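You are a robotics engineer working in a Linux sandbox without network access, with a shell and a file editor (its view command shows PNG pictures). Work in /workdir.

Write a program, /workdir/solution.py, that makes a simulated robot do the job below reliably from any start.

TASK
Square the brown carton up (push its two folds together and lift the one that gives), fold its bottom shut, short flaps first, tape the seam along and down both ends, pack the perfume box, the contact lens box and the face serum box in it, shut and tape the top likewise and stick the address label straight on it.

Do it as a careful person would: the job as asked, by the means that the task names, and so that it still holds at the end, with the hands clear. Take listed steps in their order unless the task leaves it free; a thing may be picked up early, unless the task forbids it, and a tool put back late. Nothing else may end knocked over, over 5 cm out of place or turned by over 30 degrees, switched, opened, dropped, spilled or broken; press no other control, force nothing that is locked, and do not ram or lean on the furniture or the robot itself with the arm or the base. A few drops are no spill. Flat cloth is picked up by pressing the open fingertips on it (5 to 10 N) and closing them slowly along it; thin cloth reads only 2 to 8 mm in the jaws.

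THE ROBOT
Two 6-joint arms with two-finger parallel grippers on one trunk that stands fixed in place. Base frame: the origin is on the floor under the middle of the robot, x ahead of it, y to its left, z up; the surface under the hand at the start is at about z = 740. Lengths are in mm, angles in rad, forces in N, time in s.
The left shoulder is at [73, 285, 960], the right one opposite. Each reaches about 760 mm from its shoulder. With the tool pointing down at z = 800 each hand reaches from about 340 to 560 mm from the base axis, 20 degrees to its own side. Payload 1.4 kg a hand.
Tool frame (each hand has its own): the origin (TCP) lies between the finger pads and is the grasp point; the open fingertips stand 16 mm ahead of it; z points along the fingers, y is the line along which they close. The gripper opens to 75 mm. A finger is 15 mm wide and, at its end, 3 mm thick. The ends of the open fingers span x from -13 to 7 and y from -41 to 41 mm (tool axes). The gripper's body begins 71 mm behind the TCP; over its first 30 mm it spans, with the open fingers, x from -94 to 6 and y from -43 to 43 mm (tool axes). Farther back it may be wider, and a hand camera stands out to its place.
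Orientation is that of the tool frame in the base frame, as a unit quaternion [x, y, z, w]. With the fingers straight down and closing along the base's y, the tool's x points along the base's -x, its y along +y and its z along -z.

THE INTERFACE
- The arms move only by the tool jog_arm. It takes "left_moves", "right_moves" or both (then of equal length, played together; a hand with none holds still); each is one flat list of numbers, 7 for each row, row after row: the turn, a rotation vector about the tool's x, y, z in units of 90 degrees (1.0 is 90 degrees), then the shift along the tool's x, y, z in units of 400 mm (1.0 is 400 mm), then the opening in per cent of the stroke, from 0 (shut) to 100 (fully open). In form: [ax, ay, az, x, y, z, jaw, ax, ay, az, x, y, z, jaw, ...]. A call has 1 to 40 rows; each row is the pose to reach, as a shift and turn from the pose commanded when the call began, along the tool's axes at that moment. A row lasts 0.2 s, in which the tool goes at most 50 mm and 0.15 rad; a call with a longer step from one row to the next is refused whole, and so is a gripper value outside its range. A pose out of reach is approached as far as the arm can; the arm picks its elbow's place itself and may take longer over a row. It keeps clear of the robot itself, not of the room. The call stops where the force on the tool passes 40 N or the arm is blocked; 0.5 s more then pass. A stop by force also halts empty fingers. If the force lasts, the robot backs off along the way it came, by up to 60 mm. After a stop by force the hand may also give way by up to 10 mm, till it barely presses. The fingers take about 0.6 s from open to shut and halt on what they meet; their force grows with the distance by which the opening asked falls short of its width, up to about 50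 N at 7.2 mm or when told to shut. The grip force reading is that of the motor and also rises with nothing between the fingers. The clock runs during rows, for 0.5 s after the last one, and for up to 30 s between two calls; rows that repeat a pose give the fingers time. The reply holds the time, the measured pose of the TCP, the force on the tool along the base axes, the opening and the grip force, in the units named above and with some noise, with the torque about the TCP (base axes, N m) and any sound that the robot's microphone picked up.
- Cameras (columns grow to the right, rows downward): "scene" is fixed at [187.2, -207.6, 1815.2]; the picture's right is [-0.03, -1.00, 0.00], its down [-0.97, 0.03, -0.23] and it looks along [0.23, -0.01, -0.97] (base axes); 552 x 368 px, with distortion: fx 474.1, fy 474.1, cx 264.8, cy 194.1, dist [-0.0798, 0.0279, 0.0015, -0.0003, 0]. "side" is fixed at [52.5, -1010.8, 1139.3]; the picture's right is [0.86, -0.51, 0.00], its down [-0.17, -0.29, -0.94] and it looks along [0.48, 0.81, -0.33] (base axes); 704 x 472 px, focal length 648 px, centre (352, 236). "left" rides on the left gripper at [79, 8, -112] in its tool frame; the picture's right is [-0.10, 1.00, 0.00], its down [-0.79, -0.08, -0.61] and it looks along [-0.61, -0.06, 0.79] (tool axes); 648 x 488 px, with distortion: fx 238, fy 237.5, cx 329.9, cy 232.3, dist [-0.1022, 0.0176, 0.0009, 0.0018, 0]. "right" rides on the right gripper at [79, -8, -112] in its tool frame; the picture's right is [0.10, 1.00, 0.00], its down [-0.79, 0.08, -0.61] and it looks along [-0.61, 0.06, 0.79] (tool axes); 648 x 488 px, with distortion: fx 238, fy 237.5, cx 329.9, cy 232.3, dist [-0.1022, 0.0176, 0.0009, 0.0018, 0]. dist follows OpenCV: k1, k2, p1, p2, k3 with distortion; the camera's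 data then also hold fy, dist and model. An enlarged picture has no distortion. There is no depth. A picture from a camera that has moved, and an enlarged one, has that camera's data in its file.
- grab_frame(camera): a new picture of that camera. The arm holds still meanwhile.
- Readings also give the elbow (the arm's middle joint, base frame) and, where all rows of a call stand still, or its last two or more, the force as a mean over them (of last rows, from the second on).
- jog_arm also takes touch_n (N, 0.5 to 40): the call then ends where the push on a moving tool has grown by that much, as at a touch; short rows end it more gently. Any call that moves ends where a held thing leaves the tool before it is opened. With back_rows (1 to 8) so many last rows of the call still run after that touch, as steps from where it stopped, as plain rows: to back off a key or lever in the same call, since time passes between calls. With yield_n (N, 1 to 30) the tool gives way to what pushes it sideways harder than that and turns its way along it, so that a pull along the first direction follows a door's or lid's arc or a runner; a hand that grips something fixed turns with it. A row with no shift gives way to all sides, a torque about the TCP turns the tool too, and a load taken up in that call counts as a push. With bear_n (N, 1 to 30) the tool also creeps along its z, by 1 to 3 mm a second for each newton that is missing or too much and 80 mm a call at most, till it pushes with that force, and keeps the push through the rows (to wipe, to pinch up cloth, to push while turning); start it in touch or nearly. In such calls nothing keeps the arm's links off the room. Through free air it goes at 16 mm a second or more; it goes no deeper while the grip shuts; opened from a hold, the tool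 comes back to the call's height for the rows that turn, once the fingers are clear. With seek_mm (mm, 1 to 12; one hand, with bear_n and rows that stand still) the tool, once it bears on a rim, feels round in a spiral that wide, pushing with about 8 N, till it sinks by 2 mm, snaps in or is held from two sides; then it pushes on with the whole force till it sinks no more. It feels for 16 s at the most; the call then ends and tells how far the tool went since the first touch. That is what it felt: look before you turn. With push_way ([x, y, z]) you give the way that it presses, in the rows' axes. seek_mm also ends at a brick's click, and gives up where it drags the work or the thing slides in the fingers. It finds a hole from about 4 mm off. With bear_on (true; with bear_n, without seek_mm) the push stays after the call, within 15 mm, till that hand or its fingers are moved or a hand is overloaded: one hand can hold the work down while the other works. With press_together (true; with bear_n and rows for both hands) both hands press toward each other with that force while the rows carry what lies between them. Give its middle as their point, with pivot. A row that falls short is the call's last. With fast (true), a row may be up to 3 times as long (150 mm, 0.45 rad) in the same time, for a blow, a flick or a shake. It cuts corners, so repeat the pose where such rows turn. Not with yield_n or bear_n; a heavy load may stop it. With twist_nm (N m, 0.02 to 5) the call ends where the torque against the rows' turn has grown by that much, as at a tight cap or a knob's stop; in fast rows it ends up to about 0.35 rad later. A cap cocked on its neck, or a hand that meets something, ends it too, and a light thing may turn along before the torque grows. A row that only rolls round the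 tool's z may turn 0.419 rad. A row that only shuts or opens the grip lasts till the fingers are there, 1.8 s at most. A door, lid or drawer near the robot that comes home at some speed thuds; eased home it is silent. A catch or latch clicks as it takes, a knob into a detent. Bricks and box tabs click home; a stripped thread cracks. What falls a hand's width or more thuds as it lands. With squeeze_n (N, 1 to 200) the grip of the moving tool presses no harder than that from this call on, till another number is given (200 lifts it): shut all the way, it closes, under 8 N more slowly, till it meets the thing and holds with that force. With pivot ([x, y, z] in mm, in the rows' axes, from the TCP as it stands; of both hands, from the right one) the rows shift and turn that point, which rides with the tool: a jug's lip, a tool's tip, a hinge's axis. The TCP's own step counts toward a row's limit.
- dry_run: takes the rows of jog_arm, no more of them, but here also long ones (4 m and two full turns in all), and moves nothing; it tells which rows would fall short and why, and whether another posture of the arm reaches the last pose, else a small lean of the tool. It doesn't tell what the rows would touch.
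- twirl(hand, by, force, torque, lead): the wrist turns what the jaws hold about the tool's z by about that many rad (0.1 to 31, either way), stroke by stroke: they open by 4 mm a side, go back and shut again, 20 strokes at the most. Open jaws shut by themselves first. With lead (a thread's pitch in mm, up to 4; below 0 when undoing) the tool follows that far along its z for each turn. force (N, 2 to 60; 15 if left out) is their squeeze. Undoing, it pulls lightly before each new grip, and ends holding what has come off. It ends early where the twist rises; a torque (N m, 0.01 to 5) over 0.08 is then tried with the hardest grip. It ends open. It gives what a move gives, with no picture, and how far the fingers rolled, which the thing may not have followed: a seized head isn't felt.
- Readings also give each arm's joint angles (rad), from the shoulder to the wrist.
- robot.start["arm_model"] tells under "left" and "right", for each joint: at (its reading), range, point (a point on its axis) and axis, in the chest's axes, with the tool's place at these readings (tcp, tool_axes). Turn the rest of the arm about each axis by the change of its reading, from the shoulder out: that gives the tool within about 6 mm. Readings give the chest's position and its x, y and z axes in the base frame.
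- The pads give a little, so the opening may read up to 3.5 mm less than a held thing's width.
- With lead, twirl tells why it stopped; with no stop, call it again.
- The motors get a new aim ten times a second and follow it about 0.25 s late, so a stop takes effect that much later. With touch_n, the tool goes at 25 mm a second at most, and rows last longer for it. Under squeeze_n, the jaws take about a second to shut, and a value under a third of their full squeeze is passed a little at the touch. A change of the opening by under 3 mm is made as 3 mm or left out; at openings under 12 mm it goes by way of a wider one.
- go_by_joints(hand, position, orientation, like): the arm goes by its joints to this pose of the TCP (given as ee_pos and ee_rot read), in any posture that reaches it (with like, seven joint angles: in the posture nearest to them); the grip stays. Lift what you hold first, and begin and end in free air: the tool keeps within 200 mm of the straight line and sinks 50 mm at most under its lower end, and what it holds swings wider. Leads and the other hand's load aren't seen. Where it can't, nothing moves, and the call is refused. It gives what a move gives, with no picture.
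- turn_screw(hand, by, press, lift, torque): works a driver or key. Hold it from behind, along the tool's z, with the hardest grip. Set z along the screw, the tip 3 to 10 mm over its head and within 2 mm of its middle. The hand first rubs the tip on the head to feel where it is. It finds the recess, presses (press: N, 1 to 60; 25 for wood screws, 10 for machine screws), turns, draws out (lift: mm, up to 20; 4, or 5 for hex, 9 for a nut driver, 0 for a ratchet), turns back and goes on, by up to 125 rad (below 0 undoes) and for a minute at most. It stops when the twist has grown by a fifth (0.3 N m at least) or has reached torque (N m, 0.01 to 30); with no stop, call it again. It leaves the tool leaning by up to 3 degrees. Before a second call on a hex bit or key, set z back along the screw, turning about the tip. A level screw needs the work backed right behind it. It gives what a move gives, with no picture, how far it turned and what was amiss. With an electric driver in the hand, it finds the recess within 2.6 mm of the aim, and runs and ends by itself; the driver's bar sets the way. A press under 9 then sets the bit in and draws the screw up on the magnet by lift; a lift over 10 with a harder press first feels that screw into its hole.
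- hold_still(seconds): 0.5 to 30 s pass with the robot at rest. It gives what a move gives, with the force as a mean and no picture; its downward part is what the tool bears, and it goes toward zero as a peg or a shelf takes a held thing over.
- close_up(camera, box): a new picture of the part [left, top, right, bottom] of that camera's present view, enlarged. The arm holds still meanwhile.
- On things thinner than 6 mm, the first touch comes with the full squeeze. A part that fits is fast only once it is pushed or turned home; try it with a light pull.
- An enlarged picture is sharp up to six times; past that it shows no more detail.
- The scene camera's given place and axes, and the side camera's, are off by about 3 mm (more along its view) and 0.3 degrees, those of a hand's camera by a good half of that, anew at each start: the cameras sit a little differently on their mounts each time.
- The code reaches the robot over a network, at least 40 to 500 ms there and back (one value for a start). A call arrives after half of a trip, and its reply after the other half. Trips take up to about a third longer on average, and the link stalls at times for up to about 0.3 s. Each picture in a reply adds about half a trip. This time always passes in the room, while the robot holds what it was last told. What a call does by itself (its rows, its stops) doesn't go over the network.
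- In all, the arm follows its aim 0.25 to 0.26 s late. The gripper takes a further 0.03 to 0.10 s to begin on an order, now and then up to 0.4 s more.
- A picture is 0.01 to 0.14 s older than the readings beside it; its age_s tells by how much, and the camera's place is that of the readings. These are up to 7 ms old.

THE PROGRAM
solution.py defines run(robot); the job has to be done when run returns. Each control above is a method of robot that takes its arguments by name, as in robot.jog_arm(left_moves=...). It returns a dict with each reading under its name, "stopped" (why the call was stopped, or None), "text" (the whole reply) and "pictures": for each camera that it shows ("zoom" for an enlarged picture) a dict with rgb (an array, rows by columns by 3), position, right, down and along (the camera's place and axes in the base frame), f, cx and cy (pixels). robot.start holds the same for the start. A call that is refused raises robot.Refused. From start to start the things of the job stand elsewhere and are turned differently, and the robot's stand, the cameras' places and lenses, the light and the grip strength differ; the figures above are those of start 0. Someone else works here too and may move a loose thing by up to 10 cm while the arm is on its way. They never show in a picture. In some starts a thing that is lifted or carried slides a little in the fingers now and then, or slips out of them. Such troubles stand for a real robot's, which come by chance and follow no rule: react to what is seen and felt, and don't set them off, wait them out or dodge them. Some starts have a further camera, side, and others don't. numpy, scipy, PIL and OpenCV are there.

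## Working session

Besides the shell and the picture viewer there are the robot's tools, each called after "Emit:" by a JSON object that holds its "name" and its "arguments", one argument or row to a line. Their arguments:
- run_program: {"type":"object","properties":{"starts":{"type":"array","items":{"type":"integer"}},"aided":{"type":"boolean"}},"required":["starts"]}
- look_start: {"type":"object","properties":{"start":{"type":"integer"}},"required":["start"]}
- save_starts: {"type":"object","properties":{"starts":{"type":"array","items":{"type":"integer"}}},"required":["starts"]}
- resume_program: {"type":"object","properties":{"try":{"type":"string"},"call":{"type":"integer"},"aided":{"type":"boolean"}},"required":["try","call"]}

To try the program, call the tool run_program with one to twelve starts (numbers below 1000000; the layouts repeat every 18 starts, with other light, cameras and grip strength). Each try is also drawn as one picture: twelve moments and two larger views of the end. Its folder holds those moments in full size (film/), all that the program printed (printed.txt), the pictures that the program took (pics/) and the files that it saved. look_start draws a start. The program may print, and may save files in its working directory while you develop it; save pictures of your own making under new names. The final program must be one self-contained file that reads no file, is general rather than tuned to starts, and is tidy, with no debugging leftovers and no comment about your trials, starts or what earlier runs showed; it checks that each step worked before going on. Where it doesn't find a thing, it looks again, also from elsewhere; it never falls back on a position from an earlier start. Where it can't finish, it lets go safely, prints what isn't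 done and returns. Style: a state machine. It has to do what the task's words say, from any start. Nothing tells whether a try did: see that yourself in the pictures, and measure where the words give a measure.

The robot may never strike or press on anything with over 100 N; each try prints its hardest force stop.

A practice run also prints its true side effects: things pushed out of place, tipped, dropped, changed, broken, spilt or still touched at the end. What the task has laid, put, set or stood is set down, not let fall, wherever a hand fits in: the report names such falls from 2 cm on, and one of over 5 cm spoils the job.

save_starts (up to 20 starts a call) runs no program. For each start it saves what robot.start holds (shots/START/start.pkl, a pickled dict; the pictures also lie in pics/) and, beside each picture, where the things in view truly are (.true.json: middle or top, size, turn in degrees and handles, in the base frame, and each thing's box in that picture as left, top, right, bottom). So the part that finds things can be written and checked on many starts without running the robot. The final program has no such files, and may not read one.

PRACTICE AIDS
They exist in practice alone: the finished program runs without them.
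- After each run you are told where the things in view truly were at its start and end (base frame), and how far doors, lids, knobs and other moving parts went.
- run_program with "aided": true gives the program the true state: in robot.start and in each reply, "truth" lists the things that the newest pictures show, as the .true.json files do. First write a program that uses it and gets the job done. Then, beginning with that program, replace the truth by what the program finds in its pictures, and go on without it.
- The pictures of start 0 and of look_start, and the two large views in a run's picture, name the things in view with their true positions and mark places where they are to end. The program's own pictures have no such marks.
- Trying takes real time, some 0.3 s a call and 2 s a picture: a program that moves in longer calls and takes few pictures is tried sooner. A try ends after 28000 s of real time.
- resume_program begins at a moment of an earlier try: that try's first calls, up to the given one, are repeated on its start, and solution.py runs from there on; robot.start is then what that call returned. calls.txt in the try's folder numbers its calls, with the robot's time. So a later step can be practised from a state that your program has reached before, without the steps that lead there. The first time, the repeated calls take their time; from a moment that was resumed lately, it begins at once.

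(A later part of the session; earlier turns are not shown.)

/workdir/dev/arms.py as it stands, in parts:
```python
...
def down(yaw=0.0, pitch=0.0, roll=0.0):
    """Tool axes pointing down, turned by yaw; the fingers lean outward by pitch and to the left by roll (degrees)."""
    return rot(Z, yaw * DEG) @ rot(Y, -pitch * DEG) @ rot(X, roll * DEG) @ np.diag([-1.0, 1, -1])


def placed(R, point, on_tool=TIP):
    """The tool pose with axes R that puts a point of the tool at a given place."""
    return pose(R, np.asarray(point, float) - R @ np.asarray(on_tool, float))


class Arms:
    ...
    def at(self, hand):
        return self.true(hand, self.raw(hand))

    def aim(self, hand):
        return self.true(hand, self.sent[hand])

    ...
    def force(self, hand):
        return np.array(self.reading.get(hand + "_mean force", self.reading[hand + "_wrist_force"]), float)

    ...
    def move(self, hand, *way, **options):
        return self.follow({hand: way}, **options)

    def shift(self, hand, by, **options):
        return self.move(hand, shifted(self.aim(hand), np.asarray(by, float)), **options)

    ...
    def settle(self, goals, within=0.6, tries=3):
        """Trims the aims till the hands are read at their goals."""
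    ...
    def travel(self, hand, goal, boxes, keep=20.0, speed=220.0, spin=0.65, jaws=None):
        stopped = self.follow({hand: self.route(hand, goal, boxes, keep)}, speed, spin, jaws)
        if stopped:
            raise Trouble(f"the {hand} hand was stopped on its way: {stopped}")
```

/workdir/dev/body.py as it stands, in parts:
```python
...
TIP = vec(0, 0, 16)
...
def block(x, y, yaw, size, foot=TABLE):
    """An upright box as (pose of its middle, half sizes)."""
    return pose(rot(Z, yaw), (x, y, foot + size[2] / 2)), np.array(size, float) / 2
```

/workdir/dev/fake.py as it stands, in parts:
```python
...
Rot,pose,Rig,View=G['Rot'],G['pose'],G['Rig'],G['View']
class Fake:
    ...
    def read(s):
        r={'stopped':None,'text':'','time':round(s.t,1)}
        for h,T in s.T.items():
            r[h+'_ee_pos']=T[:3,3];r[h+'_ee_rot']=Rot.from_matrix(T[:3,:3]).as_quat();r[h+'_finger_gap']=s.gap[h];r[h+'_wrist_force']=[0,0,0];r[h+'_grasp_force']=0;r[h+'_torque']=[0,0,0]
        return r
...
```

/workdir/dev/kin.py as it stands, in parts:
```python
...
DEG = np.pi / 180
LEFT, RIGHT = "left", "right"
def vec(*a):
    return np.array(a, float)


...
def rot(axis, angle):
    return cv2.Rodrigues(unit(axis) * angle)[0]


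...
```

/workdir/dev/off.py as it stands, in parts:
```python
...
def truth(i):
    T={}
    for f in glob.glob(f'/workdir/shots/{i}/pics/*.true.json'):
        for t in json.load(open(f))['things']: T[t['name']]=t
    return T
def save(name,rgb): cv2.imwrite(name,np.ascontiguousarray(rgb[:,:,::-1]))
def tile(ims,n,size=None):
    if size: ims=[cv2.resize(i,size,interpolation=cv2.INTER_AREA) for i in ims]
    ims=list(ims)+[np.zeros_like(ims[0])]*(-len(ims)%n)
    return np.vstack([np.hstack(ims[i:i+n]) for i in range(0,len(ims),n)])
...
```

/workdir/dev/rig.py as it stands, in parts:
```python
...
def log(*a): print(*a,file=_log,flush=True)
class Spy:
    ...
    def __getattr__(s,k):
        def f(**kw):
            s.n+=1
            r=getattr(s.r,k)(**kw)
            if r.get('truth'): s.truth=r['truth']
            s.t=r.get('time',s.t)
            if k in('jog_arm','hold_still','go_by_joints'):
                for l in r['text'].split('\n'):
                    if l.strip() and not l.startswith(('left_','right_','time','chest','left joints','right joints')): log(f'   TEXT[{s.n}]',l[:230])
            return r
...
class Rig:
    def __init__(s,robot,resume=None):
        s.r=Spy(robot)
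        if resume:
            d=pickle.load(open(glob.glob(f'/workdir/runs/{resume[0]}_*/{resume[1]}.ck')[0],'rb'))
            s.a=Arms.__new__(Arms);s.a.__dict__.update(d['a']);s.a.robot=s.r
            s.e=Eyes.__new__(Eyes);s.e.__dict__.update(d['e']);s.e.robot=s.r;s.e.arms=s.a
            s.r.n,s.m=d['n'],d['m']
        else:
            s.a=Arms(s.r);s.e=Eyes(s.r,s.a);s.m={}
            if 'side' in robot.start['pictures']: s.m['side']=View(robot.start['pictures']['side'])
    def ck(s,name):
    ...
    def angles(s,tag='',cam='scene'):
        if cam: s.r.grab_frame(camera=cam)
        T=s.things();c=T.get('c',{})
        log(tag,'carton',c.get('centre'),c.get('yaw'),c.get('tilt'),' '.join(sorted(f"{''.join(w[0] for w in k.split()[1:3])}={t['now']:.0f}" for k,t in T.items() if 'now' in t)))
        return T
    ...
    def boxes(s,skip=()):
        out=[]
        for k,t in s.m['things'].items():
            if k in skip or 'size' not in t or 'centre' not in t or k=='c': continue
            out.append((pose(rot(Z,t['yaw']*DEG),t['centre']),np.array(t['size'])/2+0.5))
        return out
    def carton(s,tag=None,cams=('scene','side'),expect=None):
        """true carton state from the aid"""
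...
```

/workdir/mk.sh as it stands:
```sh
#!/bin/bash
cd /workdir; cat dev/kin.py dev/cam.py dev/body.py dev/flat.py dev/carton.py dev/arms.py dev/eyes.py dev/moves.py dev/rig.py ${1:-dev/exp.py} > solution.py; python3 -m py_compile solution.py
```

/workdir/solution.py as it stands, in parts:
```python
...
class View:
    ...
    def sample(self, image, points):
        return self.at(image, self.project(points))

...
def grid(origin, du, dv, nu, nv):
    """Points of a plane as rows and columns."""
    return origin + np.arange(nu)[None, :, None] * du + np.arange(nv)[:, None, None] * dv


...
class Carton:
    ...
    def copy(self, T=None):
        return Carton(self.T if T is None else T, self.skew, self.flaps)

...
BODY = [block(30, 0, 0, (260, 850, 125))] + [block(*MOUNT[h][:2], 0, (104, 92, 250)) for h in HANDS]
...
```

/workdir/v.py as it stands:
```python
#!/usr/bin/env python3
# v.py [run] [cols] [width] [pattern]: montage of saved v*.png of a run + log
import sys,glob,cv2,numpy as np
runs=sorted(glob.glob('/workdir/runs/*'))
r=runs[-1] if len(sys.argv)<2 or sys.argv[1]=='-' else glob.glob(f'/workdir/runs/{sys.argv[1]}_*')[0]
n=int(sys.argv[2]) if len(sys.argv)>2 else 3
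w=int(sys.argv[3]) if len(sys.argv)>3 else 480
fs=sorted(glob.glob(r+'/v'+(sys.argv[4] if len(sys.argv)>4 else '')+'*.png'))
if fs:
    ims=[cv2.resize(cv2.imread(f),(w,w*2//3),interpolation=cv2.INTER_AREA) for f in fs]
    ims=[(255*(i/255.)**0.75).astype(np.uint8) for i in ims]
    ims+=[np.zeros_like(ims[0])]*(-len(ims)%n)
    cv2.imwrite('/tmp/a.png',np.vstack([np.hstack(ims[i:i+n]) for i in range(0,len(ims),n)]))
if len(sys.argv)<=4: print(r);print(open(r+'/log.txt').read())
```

```bash
cd /workdir; ./v.py | cut -c1-170
```

```text
/workdir/runs/025_start8
start t=0 at [ 334.3 -115.2  818.5] x [ 20 -98   0] y [98 20  0] skew 88 B [0 0 0 0] L [0 0 0 0] e1 ft
left [ 29.6  34.1 150.8 -68.2  53.4  72.5] [-93.2 -36.3  -0. ]
right [-16.   54.2  99.2  70.3  20.9 -45.5] [-99.9   4.7  -0. ]
   TEXT[159] the right forearm leant on something, up to 11 N
   TEXT[160] the right forearm leant on something, up to 17 N
pre t=162.0 l tip [-116.8    4.3    8.7] dp [-0.4 -0.6  0.8] dr [-0.1  0.2 -0.5] F [-1.9 -1.4  3.4] gap 0.0
pre t=162.0 r tip [117.2   5.6   7.1] dp [0.1 0.6 0.6] dr [ 0.4  0.  -0.2] F [-0.8  0.2  2. ] gap 0.0
sq {'left': (20, 10), 'right': (16, 14)} t=163.4 l tip [-108.8    3.4    3.5] dp [-3.8 -1.4 -4.2] dr [-0.6  1.  -0. ] F [-9.7 -1.3  3. ] gap 0.0
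sq {'left': (20, 10), 'right': (16, 14)} t=163.4 r tip [109.4   4.3   5.9] dp [ 3.7 -0.5 -2. ] dr [ 0.2 -0.6  0. ] F [11.   1.2 -2.1] gap 0.0
sq t=163.4 at [ 334.4 -112.8  818.5] x [ 20 -98   0] y [98 20  0] skew 88 B [0 0 0 0] L [0 0 0 0] e1 ft
out t=165.6 l tip [-108.2   22.8    2.2] dp [-3.2 -2.  -5.5] dr [-1.   1.4  0.4] F [-8.4 -3.7  3.4] gap 0.0
out t=165.6 r tip [110.4  23.7   5.6] dp [ 4.7 -1.  -2.2] dr [ 1.1 -1.7  0.6] F [ 4.1 -2.5  3.4] gap 0.0
out t=165.6 at [ 349.9 -110.8  818.5] x [ 23 -97   0] y [97 23  0] skew 85 B [0 0 0 0] L [0 0 0 0] e1 fb
back t=167.9 l tip [-110.6    2.    -1.6] dp [-5.5 -2.6 -9.1] dr [-1.2  2.1 -0. ] F [-6.8  2.9 -2.9] gap 0.0
back t=167.9 r tip [108.5   7.2   5.7] dp [ 2.9  2.4 -2.3] dr [ 0.7 -0.7 -0.2] F [ 8.6  2.9 -2.7] gap 0.0
back t=167.9 at [ 340.7 -110.7  818.5] x [ 16 -99   0] y [99 16  0] skew 85 B [0 0 0 0] L [0 0 0 0] e1 ft
up t=169.9 l tip [-105.9    6.    22.6] dp [-1.   1.1 -0.4] dr [0.5 0.2 0.2] F [-0.8  2.1 -5.3] gap 0.0
up t=169.9 r tip [107.    4.8  17.1] dp [ 1.4  0.1 -5.7] dr [ 1.  -1.2  0.5] F [ 2.7  1.7 -2.6] gap 0.0
up t=169.9 at [ 336.8 -109.   823.5] x [ 17 -98   7] y [99 17  0] skew 72 B [0 0 0 0] L [0 0 0 0] e1 
   TEXT[177] the right forearm leant on something, up to 6 N
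free t=173.5 at [ 336.3 -107.8  813.7] x [ 17 -98   0] y [98 17  0] skew 69 B [0 0 0 0] L [0 0 0 0] e1 
left [ 30.   23.4 134.9 -17.1  53.   52.1] [-98.5 -17.4  -0. ]
right [-14.8  73.4  81.2 105.7  18.9 -80.8] [-99.9  -3.5   0. ]
```

```bash
cd /workdir; python3 - <<'EOF'
s=open('dev/rig.py').read()
s=s.replace("""        return out
    def carton""","""        if 'red tape gun' not in s.m['things'] and 'gun' not in skip: out.append(block(456,-495,22*DEG,(307,125,58)))
        return out
    def carton""")
open('dev/rig.py','w').write(s)
EOF
cat > dev/exp0.py <<'EOF'
def run(robot):
    g=Rig(robot,('012','a'));a=g.a;boxes=g.boxes();h=RIGHT;C=g.m['C']
    T=g.angles('')
    for name in ('c left wall','c back wall','c left bottom flap','c back top flap'):
        p=np.array(T[name]['centre'])+1.8*Z
        for gap,pi,ro,depth in ((0,0,0,1.5),(0,0,0,4.5),(0,0,30,4.5)):
            R=down(0,pi,ro);c=TIP
            a.travel(h,placed(R,p+25*Z,c),boxes,keep=10,jaws={h:gap/.75})
            a.move(h,placed(R,p+6*Z,c),speed=40);a.settle({h:placed(R,p+6*Z,c)})
            z0=a.force(h)[2]
            a.shift(h,-(4+depth)*Z,speed=20);p0=a.at(h)[:3,3];F0=a.force(h);dz=(p0-a.aim(h)[:3,3])[2]
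            a.shift(h,10*X,speed=20);p1=a.at(h)[:3,3];F1=a.force(h);c1=g.angles()['c']['centre']
            a.shift(h,-20*X,speed=20);p2=a.at(h)[:3,3];F2=a.force(h)
            log(name,gap,pi,ro,f'dz {dz:.1f} Fz {F0[2]-z0:.1f} moved {p1[0]-p0[0]:.1f} {p2[0]-p1[0]:.1f}',F1,F2,c1)
            a.shift(h,10*X,speed=30);a.shift(h,30*Z)
EOF
cat dev/exp0.py > dev/exp.py; ./mk.sh
```

```text
(no output)
```

Emit:
{"name": "resume_program", "arguments": {
  "try": "012_start8",
  "call": 35,
  "aided": true
}}

```text
start 8: the program crashed; ended at 60 s after 1 calls; force stops 0; side effects: none; picture: runs/026_start8/film.png
truly, at the start (base frame, mm): brown carton middle [340.0, -108.0, 742.0], turned -79.0 degrees; perfume box middle [357.0, 194.0, 758.0], turned 119.0 degrees; brown carton inside top [296.0, -117.0, 818.0], turned -79.0 degrees; contact lens box middle [272.0, 184.0, 753.0], turned 95.0 degrees; face serum box middle [526.0, 264.0, 757.0], turned -100.0 degrees; address label middle [535.0, 101.0, 815.0], turned -118.0 degrees; brown carton left wall middle [334.0, -79.0, 748.0], turned to 2.0 degrees (shut 90.0, open 0.0); brown carton left bottom flap middle [251.0, -96.0, 748.0], turned to 0.0 degrees (shut 90.0, open 0.0); brown carton front bottom flap middle [253.0, -126.0, 742.0], turned to 0.0 degrees (shut 90.0, open 0.0); brown carton left top flap middle [417.0, -62.0, 748.0], turned to 0.0 degrees (shut 90.0, open 0.0); brown carton back wall middle [370.0, -255.0, 751.0], turned to 178.0 degrees (shut 90.0, open 0.0); brown carton front top flap middle [427.0, -91.0, 742.0], turned to 0.0 degrees (shut 90.0, open 0.0); brown carton back bottom flap middle [283.0, -273.0, 751.0], turned to 0.0 degrees (shut 90.0, open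 0.0); brown carton right wall middle [376.0, -285.0, 744.0], turned to 2.0 degrees (shut 90.0, open 0.0); brown carton right bottom flap middle [293.0, -302.0, 744.0], turned to -0.0 degrees (shut 90.0, open 0.0); brown carton back top flap middle [457.0, -238.0, 751.0], turned to 0.0 degrees (shut 90.0, open 0.0)
truly, at the end (base frame, mm): perfume box middle [357.0, 194.0, 758.0], turned 119.0 degrees; brown carton inside top [296.0, -117.0, 818.0], turned -79.0 degrees; contact lens box middle [272.0, 184.0, 753.0], turned 95.0 degrees; face serum box middle [526.0, 264.0, 757.0], turned -100.0 degrees; address label middle [535.0, 101.0, 815.0], turned -118.0 degrees; red tape gun middle [456.0, -495.0, 769.0], turned 22.0 degrees; brown carton right bottom flap middle [293.0, -302.0, 744.0], turned to -0.0 degrees (shut 90.0, open 0.0); brown carton back bottom flap middle [283.0, -273.0, 751.0], turned to 0.0 degrees (shut 90.0, open 0.0); brown carton right wall middle [376.0, -285.0, 744.0], turned to 2.0 degrees (shut 90.0, open 0.0); brown carton back wall middle [370.0, -255.0, 751.0], turned to 178.0 degrees (shut 90.0, open 0.0); brown carton right top flap middle [459.0, -268.0, 744.0], turned to -0.0 degrees (shut 90.0, open 0.0); brown carton back top flap middle [457.0, -238.0, 751.0], turned to 0.0 degrees (shut 90.0, open 0.0)
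truly, parts that move: brown carton left wall turns from 90 (shut) to 0 (open) degrees: 2 at the start, 2 to 2 on the way, 2 at the end; brown carton left bottom flap turns from 90 (shut) to 0 (open) degrees: 0 at the start, 0 to 0 on the way, 0 at the end; brown carton front bottom flap turns from 90 (shut) to 0 (open) degrees: 0 at the start, 0 to 0 on the way, 0 at the end; brown carton left top flap turns from 90 (shut) to 0 (open) degrees: 0 at the start, 0 to 0 on the way, 0 at the end; brown carton back wall turns from 90 (shut) to 0 (open) degrees: 178 at the start, 178 to 178 on the way, 178 at the end; brown carton front top flap turns from 90 (shut) to 0 (open) degrees: 0 at the start, 0 to 0 on the way, 0 at the end; brown carton back bottom flap turns from 90 (shut) to 0 (open) degrees: 0 at the start, 0 to 0 on the way, 0 at the end; brown carton right wall turns from 90 (shut) to 0 (open) degrees: 2 at the start, 2 to 2 on the way, 2 at the end
Traceback (most recent call last):
  File "solution.py", line 881, in run
    p=np.array(T[name]['centre'])+1.8*Z
               ~^^^^^^
KeyError: 'c left wall'
```

```bash
cd /workdir; ./v.py | grep -v "^ carton" | cut -c1-170
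```

```text
/workdir/runs/026_start8
```

```bash
cd /workdir; python3 - <<'EOF'
s=open('dev/exp0.py').read()
s=s.replace("T=g.angles('')","T={'c left wall':(334,-79,748),'c back wall':(370,-255,751),'c left bottom flap':(251,-96,748),'c back top flap':(457,-238,751)}").replace("T[name]['centre']","T[name]").replace(";c1=g.angles()['c']['centre']",";c1=''")
open('dev/exp0.py','w').write(s)
EOF
cat dev/exp0.py > dev/exp.py; ./mk.sh; python3 dev/fake.py | tail -3; cat dev/flat.py
```

```text
c back top flap 0 0 30 dz -0.0 Fz 0.0 moved 10.0 -20.0 [0. 0. 0.] [0. 0. 0.] 

cpu 0.2 sim 120

# ---------------------------------------------------------------- the flat carton

# The carton's frame: origin on the table under the middle of the wall that lies undermost, x along
# that wall to the right, y toward the top flaps, z up.
FLAT_OUTLINE = [
    [(-102, -52), (-102, -123.5), (42, -123.5)], [(48, -127.3), (253.5, -127.3), (253.5, -53)],
    [(256.5, -50), (256.5, 50)], [(253.5, 53), (253.5, 127.3), (48, 127.3)],
    [(42, 123.5), (-102, 123.5), (-102, 52)], [(-106, 45), (-106, -45)]]


def flat_edges():
    lines = [[(u, v, min(12.5, 10.8 + 0.035 * u) if u < 45 else 12.5) for u, v in line] for line in FLAT_OUTLINE]
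    points, along = (np.vstack(a) for a in zip(*map(edge_points, lines)))
    return points, along, np.cross(along, Z)


def fit_edges(view, edges, C, image, place, size, reaches, least=0.2):
    """Fits a thing's edges to a picture. place(x) gives the camera's pose in the thing's frame.

    Returns x, the share of the edge points that were found where they belong, and the fit's normal matrix.
    """
    points, along, outward = edges
    x = np.zeros(len(size))
    for reach in reaches:
        found, normal, ok = find_edges(view, place(x), image, points, along, outward, reach, least)
        if view.hidden is not None:
            ok &= view.at(view.hidden.astype(np.uint8), found[None])[0] == 0
        if ok.sum() < 12:
            return x, 0.0, None

        def misses(y):
            return ((view.project(points[ok], place(y)) - found[ok]) * normal[ok]).sum(1)

        fit = least_squares(misses, x, loss="cauchy", f_scale=max(0.5, reach / 6), x_scale=size, max_nfev=15)
        x = fit.x
    return x, (np.abs(fit.fun) < 1.2).sum() / len(points), fit.jac.T @ fit.jac


def slid(C, x):
    """C moved over the table by x, y and turned about its own origin."""
    return pose(rot(Z, x[2]) @ C[:3, :3], C[:3, 3] + vec(x[0], x[1], 0))


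def guess_flat(view):
    for points in Plan(view, TABLE + 10).patches(view.mask(BROWN), 45000, 9):
        middle, yaw, length, width = rectangle(points)
        if abs(length - 362) < 30 and abs(width - 254) < 30:
            R = rot(Z, yaw if np.sin(yaw) < 0 else yaw + np.pi)
            return pose(R, np.r_[middle, TABLE] - 75 * R[:, 0])
    return None


def fit_flat(view, C):
    """The flat carton's pose from a picture whose camera is known."""
    x, share, _ = fit_edges(view, flat_edges(), C, view.tint(BROWN), lambda x: inv(slid(C, x)) @ view.T,
                            (1, 1, 0.005), (14, 7, 4))
    return slid(C, x), share


def fit_camera(view, C, reaches=(32, 20, 10, 5, 3)):
    """A camera's pose from its picture of the flat carton."""
    start = inv(C) @ view.T
    x, share, normal = fit_edges(view, flat_edges(), C, view.tint(BROWN), lambda x: nudged(start, x),
                                 (0.005,) * 3 + (1,) * 3, reaches)
    return nudged(view.T, x), share, normal
```

Emit:
{"name": "resume_program", "arguments": {
  "try": "012_start8",
  "call": 35,
  "aided": true
}}

```text
start 8: the program crashed; ended at 154 s after 77 calls; force stops 0; side effects: none; picture: runs/027_start8/film.png
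truly, at the start (base frame, mm): brown carton middle [340.0, -108.0, 742.0], turned -79.0 degrees; perfume box middle [357.0, 194.0, 758.0], turned 119.0 degrees; brown carton inside top [296.0, -117.0, 818.0], turned -79.0 degrees; contact lens box middle [272.0, 184.0, 753.0], turned 95.0 degrees; face serum box middle [526.0, 264.0, 757.0], turned -100.0 degrees; address label middle [535.0, 101.0, 815.0], turned -118.0 degrees; brown carton left wall middle [334.0, -79.0, 748.0], turned to 2.0 degrees (shut 90.0, open 0.0); brown carton left bottom flap middle [251.0, -96.0, 748.0], turned to 0.0 degrees (shut 90.0, open 0.0); brown carton front bottom flap middle [253.0, -126.0, 742.0], turned to 0.0 degrees (shut 90.0, open 0.0); brown carton left top flap middle [417.0, -62.0, 748.0], turned to 0.0 degrees (shut 90.0, open 0.0); brown carton back wall middle [370.0, -255.0, 751.0], turned to 178.0 degrees (shut 90.0, open 0.0); brown carton front top flap middle [427.0, -91.0, 742.0], turned to 0.0 degrees (shut 90.0, open 0.0); brown carton back bottom flap middle [283.0, -273.0, 751.0], turned to 0.0 degrees (shut 90.0, open 0.0); brown carton right wall middle [376.0, -285.0, 744.0], turned to 2.0 degrees (shut 90.0, open 0.0); brown carton right bottom flap middle [293.0, -302.0, 744.0], turned to -0.0 degrees (shut 90.0, open 0.0); brown carton back top flap middle [457.0, -238.0, 751.0], turned to 0.0 degrees (shut 90.0, open 0.0)
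truly, at the end (base frame, mm): brown carton middle [335.0, -99.0, 742.0], turned -81.0 degrees; perfume box middle [357.0, 194.0, 758.0], turned 119.0 degrees; brown carton inside top [291.0, -106.0, 819.0], turned -81.0 degrees; contact lens box middle [272.0, 184.0, 753.0], turned 95.0 degrees; face serum box middle [526.0, 264.0, 757.0], turned -100.0 degrees; address label middle [535.0, 101.0, 815.0], turned -118.0 degrees; brown carton front bottom flap middle [247.0, -113.0, 742.0], turned to -0.0 degrees (shut 90.0, open 0.0); brown carton left bottom flap middle [246.0, -82.0, 748.0], turned to 0.4 degrees (shut 90.0, open 0.0); brown carton left wall middle [330.0, -69.0, 748.0], turned to 2.0 degrees (shut 90.0, open 0.0); brown carton back bottom flap middle [271.0, -261.0, 751.0], turned to 0.0 degrees (shut 90.0, open 0.0); brown carton left top flap middle [414.0, -55.0, 748.0], turned to 0.0 degrees (shut 90.0, open 0.0); brown carton front top flap middle [422.0, -85.0, 742.0], turned to -0.0 degrees (shut 90.0, open 0.0); brown carton back wall middle [358.0, -247.0, 751.0], turned to 178.0 degrees (shut 90.0, open 0.0); brown carton right bottom flap middle [279.0, -290.0, 744.0], turned to 0.0 degrees (shut 90.0, open 0.0); brown carton right wall middle [363.0, -277.0, 744.0], turned to 2.0 degrees (shut 90.0, open 0.0); brown carton back top flap middle [446.0, -233.0, 751.0], turned to 0.0 degrees (shut 90.0, open 0.0)
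truly, parts that move: brown carton left wall turns from 90 (shut) to 0 (open) degrees: 2 at the start, 2 to 2 on the way, 2 at the end; brown carton left bottom flap turns from 90 (shut) to 0 (open) degrees: 0 at the start, 0 to 0.4 on the way, 0.4 at the end; brown carton front bottom flap turns from 90 (shut) to 0 (open) degrees: 0 at the start, 0 to 0 on the way, -0 at the end; brown carton left top flap turns from 90 (shut) to 0 (open) degrees: 0 at the start, 0 to 0 on the way, 0 at the end; brown carton back wall turns from 90 (shut) to 0 (open) degrees: 178 at the start, 178 to 178 on the way, 178 at the end; brown carton front top flap turns from 90 (shut) to 0 (open) degrees: 0 at the start, 0 to 0 on the way, -0 at the end; brown carton back bottom flap turns from 90 (shut) to 0 (open) degrees: 0 at the start, 0 to 0 on the way, 0 at the end; brown carton right wall turns from 90 (shut) to 0 (open) degrees: 2 at the start, 2 to 2 on the way, 2 at the end
Traceback (most recent call last):
  File "solution.py", line 885, in run
    a.move(h,placed(R,p+6*Z,c),speed=40);a.settle({h:placed(R,p+6*Z,c)})
    ~~~~~~^^^^^^^^^^^^^^^^^^^^^^^^^^^^^^
  File "solution.py", line 575, in move
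    return self.follow({hand: way}, **options)
           ~~~~~~~~~~~^^^^^^^^^^^^^^^^^^^^^^^^
  File "solution.py", line 572, in follow
    return self.play(paths, jaws, **options)
           ~~~~~~~~~^^^^^^^^^^^^^^^^^^^^^^^^
  File "solution.py", line 549, in play
    raise Trouble("an arm fell short of its way")
<run_path>.Trouble: an arm fell short of its way
```

```bash
cd /workdir; ./v.py | grep -v "^ carton" | cut -c1-170
```

```text
/workdir/runs/027_start8
c left wall 0 0 0 dz 4.3 Fz 5.7 moved 1.6 -4.5 [-5.6 -2.   6.7] [ 6.   0.2 11. ] 
c left wall 0 0 0 dz 5.3 Fz 10.6 moved 1.7 -3.9 [-4.8 -1.7 10. ] [ 5.9  0.  13.3] 
c left wall 0 0 30 dz 5.3 Fz 8.0 moved 2.8 -4.7 [-4.9 -3.1  8.9] [ 5.5 -2.2  6.6] 
c back wall 0 0 0 dz 0.7 Fz 4.8 moved 10.4 -19.5 [-3.1 -0.3  1.4] [ 3.2  1.3 -0.6] 
c back wall 0 0 0 dz 1.9 Fz 4.2 moved 7.6 -5.0 [-4.9  0.4  3.7] [ 5.9 -0.6  5.9] 
c back wall 0 0 30 dz 2.1 Fz 4.7 moved 5.4 -10.5 [-4.7  0.5  3.4] [ 5.  -0.7 -0.4] 
c left bottom flap 0 0 0 dz 3.3 Fz 6.5 moved 2.5 -4.9 [-5.  -1.9  7.1] [ 6.6 -1.  12.9] 
c left bottom flap 0 0 0 dz 3.3 Fz 14.6 moved 2.2 -4.2 [-3.8 -1.4  7.7] [ 7.4 -1.8 13.2] 
   TEXT[112] right hand out of reach, approached as far as the arm can: row 3 (row 3: the arm would meet the robot's body; short by 7.0 mm and 0.0 rad)
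```

```bash
cd /workdir; cat > dev/exp0.py <<'EOF'
def run(robot):
    g=Rig(robot,('012','a'));a=g.a;boxes=g.boxes();h=RIGHT;C=g.m['C']
    p=vec(380,-200,752.5)
    for gap,yaw,pi,ro in ((0,0,0,0),(0,0,-13,20),(0,0,13,20),(0,0,13,-20),(0,0,0,45),(0,0,0,60),(0,0,30,0),(0,0,45,0),(0,90,0,30),(0,-90,0,30),(0,90,0,45),(0,-90,0,45),(50,90,0,30),(50,-90,0,30)):
        R=rot(Y,-pi*DEG)@rot(X,ro*DEG)@down(yaw);cs=np.array([(x,y,16) for x in(5,-8) for y in(2+gap/2,-2-gap/2)]);c=cs[np.argmin((cs@R.T)[:,2])];c[1]*=gap==0
        a.travel(h,placed(R,p+25*Z,c),boxes,keep=10,jaws={h:gap/.75})
        a.move(h,placed(R,p+6*Z,c),speed=40);a.settle({h:placed(R,p+6*Z,c)})
        z0=a.force(h)[2]
        a.shift(h,-12*Z,speed=20);p0=a.at(h)[:3,3];F0=a.force(h);dp=(p0-a.aim(h)[:3,3])
        a.shift(h,8*X,speed=20);p1=a.at(h)[:3,3];F1=a.force(h)
        a.shift(h,-16*X,speed=20);p2=a.at(h)[:3,3];F2=a.force(h)
        log('toolnormal',np.round(-R[2]*100).astype(int),gap,'dp',dp,f'moved {p1[0]-p0[0]:.1f} {p2[0]-p1[0]:.1f}',F1,F2)
        a.shift(h,8*X,speed=30);a.shift(h,30*Z)
EOF
cat dev/exp0.py > dev/exp.py; ./mk.sh; python3 dev/fake.py 2>&1 | tail -3
```

```text
toolnormal [-50   0  87] 50 dp [0. 0. 0.] moved 8.0 -16.0 [0. 0. 0.] [0. 0. 0.]

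cpu 0.5 sim 160
```

Emit:
{"name": "resume_program", "arguments": {
  "try": "012_start8",
  "call": 35
}}

```text
start 8: the program ran to its end; ended at 245 s after 137 calls; force stops 1, the hardest at 44 N; side effects: none; picture: runs/028_start8/film.png
truly, at the start (base frame, mm): brown carton middle [340.0, -108.0, 742.0], turned -79.0 degrees; perfume box middle [357.0, 194.0, 758.0], turned 119.0 degrees; brown carton inside top [296.0, -117.0, 818.0], turned -79.0 degrees; contact lens box middle [272.0, 184.0, 753.0], turned 95.0 degrees; face serum box middle [526.0, 264.0, 757.0], turned -100.0 degrees; address label middle [535.0, 101.0, 815.0], turned -118.0 degrees; brown carton left wall middle [334.0, -79.0, 748.0], turned to 2.0 degrees (shut 90.0, open 0.0); brown carton left bottom flap middle [251.0, -96.0, 748.0], turned to 0.0 degrees (shut 90.0, open 0.0); brown carton front bottom flap middle [253.0, -126.0, 742.0], turned to 0.0 degrees (shut 90.0, open 0.0); brown carton left top flap middle [417.0, -62.0, 748.0], turned to 0.0 degrees (shut 90.0, open 0.0); brown carton back wall middle [370.0, -255.0, 751.0], turned to 178.0 degrees (shut 90.0, open 0.0); brown carton front top flap middle [427.0, -91.0, 742.0], turned to 0.0 degrees (shut 90.0, open 0.0); brown carton back bottom flap middle [283.0, -273.0, 751.0], turned to 0.0 degrees (shut 90.0, open 0.0); brown carton right wall middle [376.0, -285.0, 744.0], turned to 2.0 degrees (shut 90.0, open 0.0); brown carton right bottom flap middle [293.0, -302.0, 744.0], turned to -0.0 degrees (shut 90.0, open 0.0); brown carton back top flap middle [457.0, -238.0, 751.0], turned to 0.0 degrees (shut 90.0, open 0.0)
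truly, at the end (base frame, mm): perfume box middle [357.0, 194.0, 758.0], turned 119.0 degrees; brown carton inside top [310.0, -106.0, 818.0], turned -68.0 degrees; contact lens box middle [272.0, 184.0, 753.0], turned 95.0 degrees; face serum box middle [526.0, 264.0, 757.0], turned -100.0 degrees; address label middle [535.0, 101.0, 815.0], turned -118.0 degrees; brown carton back wall middle [407.0, -228.0, 751.0], turned to 178.0 degrees (shut 90.0, open 0.0); brown carton right wall middle [418.0, -257.0, 744.0], turned to 2.0 degrees (shut 90.0, open 0.0); brown carton back bottom flap middle [324.0, -261.0, 751.0], turned to 0.0 degrees (shut 90.0, open 0.0); brown carton right bottom flap middle [339.0, -288.0, 744.0], turned to 0.0 degrees (shut 90.0, open 0.0); brown carton back top flap middle [489.0, -196.0, 751.0], turned to 0.0 degrees (shut 90.0, open 0.0); brown carton right top flap middle [497.0, -225.0, 744.0], turned to 0.0 degrees (shut 90.0, open 0.0); brown carton front bottom flap middle [269.0, -122.0, 742.0], turned to 0.0 degrees (shut 90.0, open 0.0); brown carton left wall middle [340.0, -61.0, 748.0], turned to 2.0 degrees (shut 90.0, open 0.0); brown carton front top flap middle [434.0, -56.0, 742.0], turned to 0.0 degrees (shut 90.0, open 0.0); brown carton left bottom flap middle [261.0, -93.0, 748.0], turned to 0.0 degrees (shut 90.0, open 0.0); brown carton left top flap middle [419.0, -30.0, 748.0], turned to 0.0 degrees (shut 90.0, open 0.0)
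truly, parts that move: brown carton left wall turns from 90 (shut) to 0 (open) degrees: 2 at the start, 2 to 2 on the way, 2 at the end; brown carton left bottom flap turns from 90 (shut) to 0 (open) degrees: 0 at the start, 0 to 0 on the way, 0 at the end; brown carton front bottom flap turns from 90 (shut) to 0 (open) degrees: 0 at the start, 0 to 0 on the way, 0 at the end; brown carton left top flap turns from 90 (shut) to 0 (open) degrees: 0 at the start, 0 to 0 on the way, 0 at the end; brown carton back wall turns from 90 (shut) to 0 (open) degrees: 178 at the start, 178 to 178 on the way, 178 at the end; brown carton front top flap turns from 90 (shut) to 0 (open) degrees: 0 at the start, 0 to 0 on the way, 0 at the end; brown carton back bottom flap turns from 90 (shut) to 0 (open) degrees: 0 at the start, 0 to 0 on the way, 0 at the end; brown carton right wall turns from 90 (shut) to 0 (open) degrees: 2 at the start, 2 to 2 on the way, 2 at the end
```

```bash
cd /workdir; ./v.py | grep -v "^ carton" | cut -c1-170
```

```text
/workdir/runs/028_start8
toolnormal [  0   0 100] 0 dp [-0.5  0.2  7.8] moved 1.2 -3.4 [-3.8 -0.6 17.6] [ 3.8 -1.4 20.3]
toolnormal [-22 -33  92] 0 dp [-0.4  0.1  7.1] moved 1.7 -6.2 [-4.1 -1.7  8.2] [ 6.6 -1.7 11. ]
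toolnormal [ 22 -33  92] 0 dp [-1.2  1.3  6.1] moved 0.9 -1.6 [-6.5 -6.  22.5] [ 0.6 -7.5 20.4]
toolnormal [22 33 92] 0 dp [ 0.5 -1.7  6.8] moved 0.9 -1.9 [-5.4  2.4 16.1] [ 2.6  3.3 13.8]
toolnormal [  0 -71  71] 0 dp [-0.6  3.3  7. ] moved 4.6 -10.7 [-3.6  0.4  5. ] [ 4.1 -1.2  1.1]
toolnormal [  0 -87  50] 0 dp [-0.4  2.4  7. ] moved 5.1 -10.0 [-4.7  1.2  5.4] [ 3.2 -0.6  1.3]
toolnormal [50  0 87] 0 dp [-0.5 -0.5  5. ] moved 14.0 -6.5 [-6.4 -0.1 16.3] [4.1 0.8 2.3]
toolnormal [71  0 71] 0 dp [6.2 2.5 5.8] moved 7.8 -14.3 [-3.1 -0.7  4.4] [ 2.   0.2 -0.1]
toolnormal [50  0 87] 0 dp [-0.5 -0.   7.2] moved 0.9 -1.6 [-4.3 -5.4 23. ] [ 1.3 -6.9 21.3]
toolnormal [-50   0  87] 0 dp [-0.1  2.2  6.1] moved 3.3 -3.1 [-5.8 -1.2  6.4] [ 4.  -1.1  3.7]
toolnormal [71  0 71] 0 dp [1.8 5.6 6.4] moved 8.6 -17.8 [-2.6  0.4  7.6] [ 3.2 -1.2  3.3]
   TEXT[148] stops so far: 1, the hardest at 44 N
   TEXT[148] stopped in row 4 (right hand): the force on the tool passed its limit at 44 N (the readings are from after the stop); the commanded pose is now the measured 
   TEXT[149] stops so far: 1, the hardest at 44 N
   TEXT[150] stops so far: 1, the hardest at 44 N
toolnormal [-71   0  71] 0 dp [0. 0. 0.] moved 2.2 -5.4 [-6.1 -3.8 17.4] [ 5.  -2.6 11.6]
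   TEXT[151] stops so far: 1, the hardest at 44 N
   TEXT[152] stops so far: 1, the hardest at 44 N
   TEXT[153] stops so far: 1, the hardest at 44 N
   TEXT[154] stops so far: 1, the hardest at 44 N
   TEXT[155] stops so far: 1, the hardest at 44 N
   TEXT[156] stops so far: 1, the hardest at 44 N
   TEXT[157] stops so far: 1, the hardest at 44 N
   TEXT[158] stops so far: 1, the hardest at 44 N
   TEXT[159] stops so far: 1, the hardest at 44 N
   TEXT[160] stops so far: 1, the hardest at 44 N
toolnormal [50  0 87] 50 dp [-3.  -0.8 -2.9] moved 1.1 -1.9 [-6.3 -3.9 19.5] [ 3.3 -5.  17.9]
   TEXT[161] stops so far: 1, the hardest at 44 N
   TEXT[162] stops so far: 1, the hardest at 44 N
   TEXT[163] stops so far: 1, the hardest at 44 N
   TEXT[164] stops so far: 1, the hardest at 44 N
   TEXT[165] stops so far: 1, the hardest at 44 N
   TEXT[166] stops so far: 1, the hardest at 44 N
   TEXT[167] stops so far: 1, the hardest at 44 N
   TEXT[168] stops so far: 1, the hardest at 44 N
   TEXT[169] stops so far: 1, the hardest at 44 N
   TEXT[170] stops so far: 1, the hardest at 44 N
toolnormal [-50   0  87] 50 dp [-2.2 -0.3 -4.7] moved 4.9 -6.3 [-4.7 -0.5  4.7] [2.5 0.1 1.2]
   TEXT[171] stops so far: 1, the hardest at 44 N
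   TEXT[172] stops so far: 1, the hardest at 44 N
```

```bash
cd /workdir
sed -i "s/not l.startswith(('left_'/not l.startswith(('stops so far','left_'/" dev/rig.py
cat > /tmp/lay.py <<'EOF'
exec(open('/workdir/dev/off.py').read())
ims=[]
for i in range(18):
    st=pickle.load(open(f'/workdir/shots/{i}/start.pkl','rb'));v=View(st['pictures']['scene'])
    P=grid(vec(850,500,745),-3*Y,-3*X,450,250);im=v.sample(v.rgb,P).copy()
    f=lambda p:(int((500-p[1])/3),int((850-p[0])/3))
    for x in range(200,801,100): cv2.line(im,f((x,500)),f((x,-850)),(0,255,255) if x==400 else (90,90,90),1)
    for y in range(-800,401,200): cv2.line(im,f((100,y)),f((850,y)),(0,255,255) if y==0 else (90,90,90),1)
    for k,t in truth(i).items():
        if 'size' in t and 'centre' in t and k!='brown carton':
            b=cv2.boxPoints((tuple(t['centre'][:2]),tuple(t['size'][:2]),t['yaw']));cv2.polylines(im,[np.array([f(p) for p in b])],True,(255,0,0),1)
    cv2.putText(im,str(i),(5,20),0,.7,(255,255,0),2);ims.append(im)
save('/tmp/a.png',tile(ims,4))
EOF
python3 /tmp/lay.py
```

```text
(no output)
```

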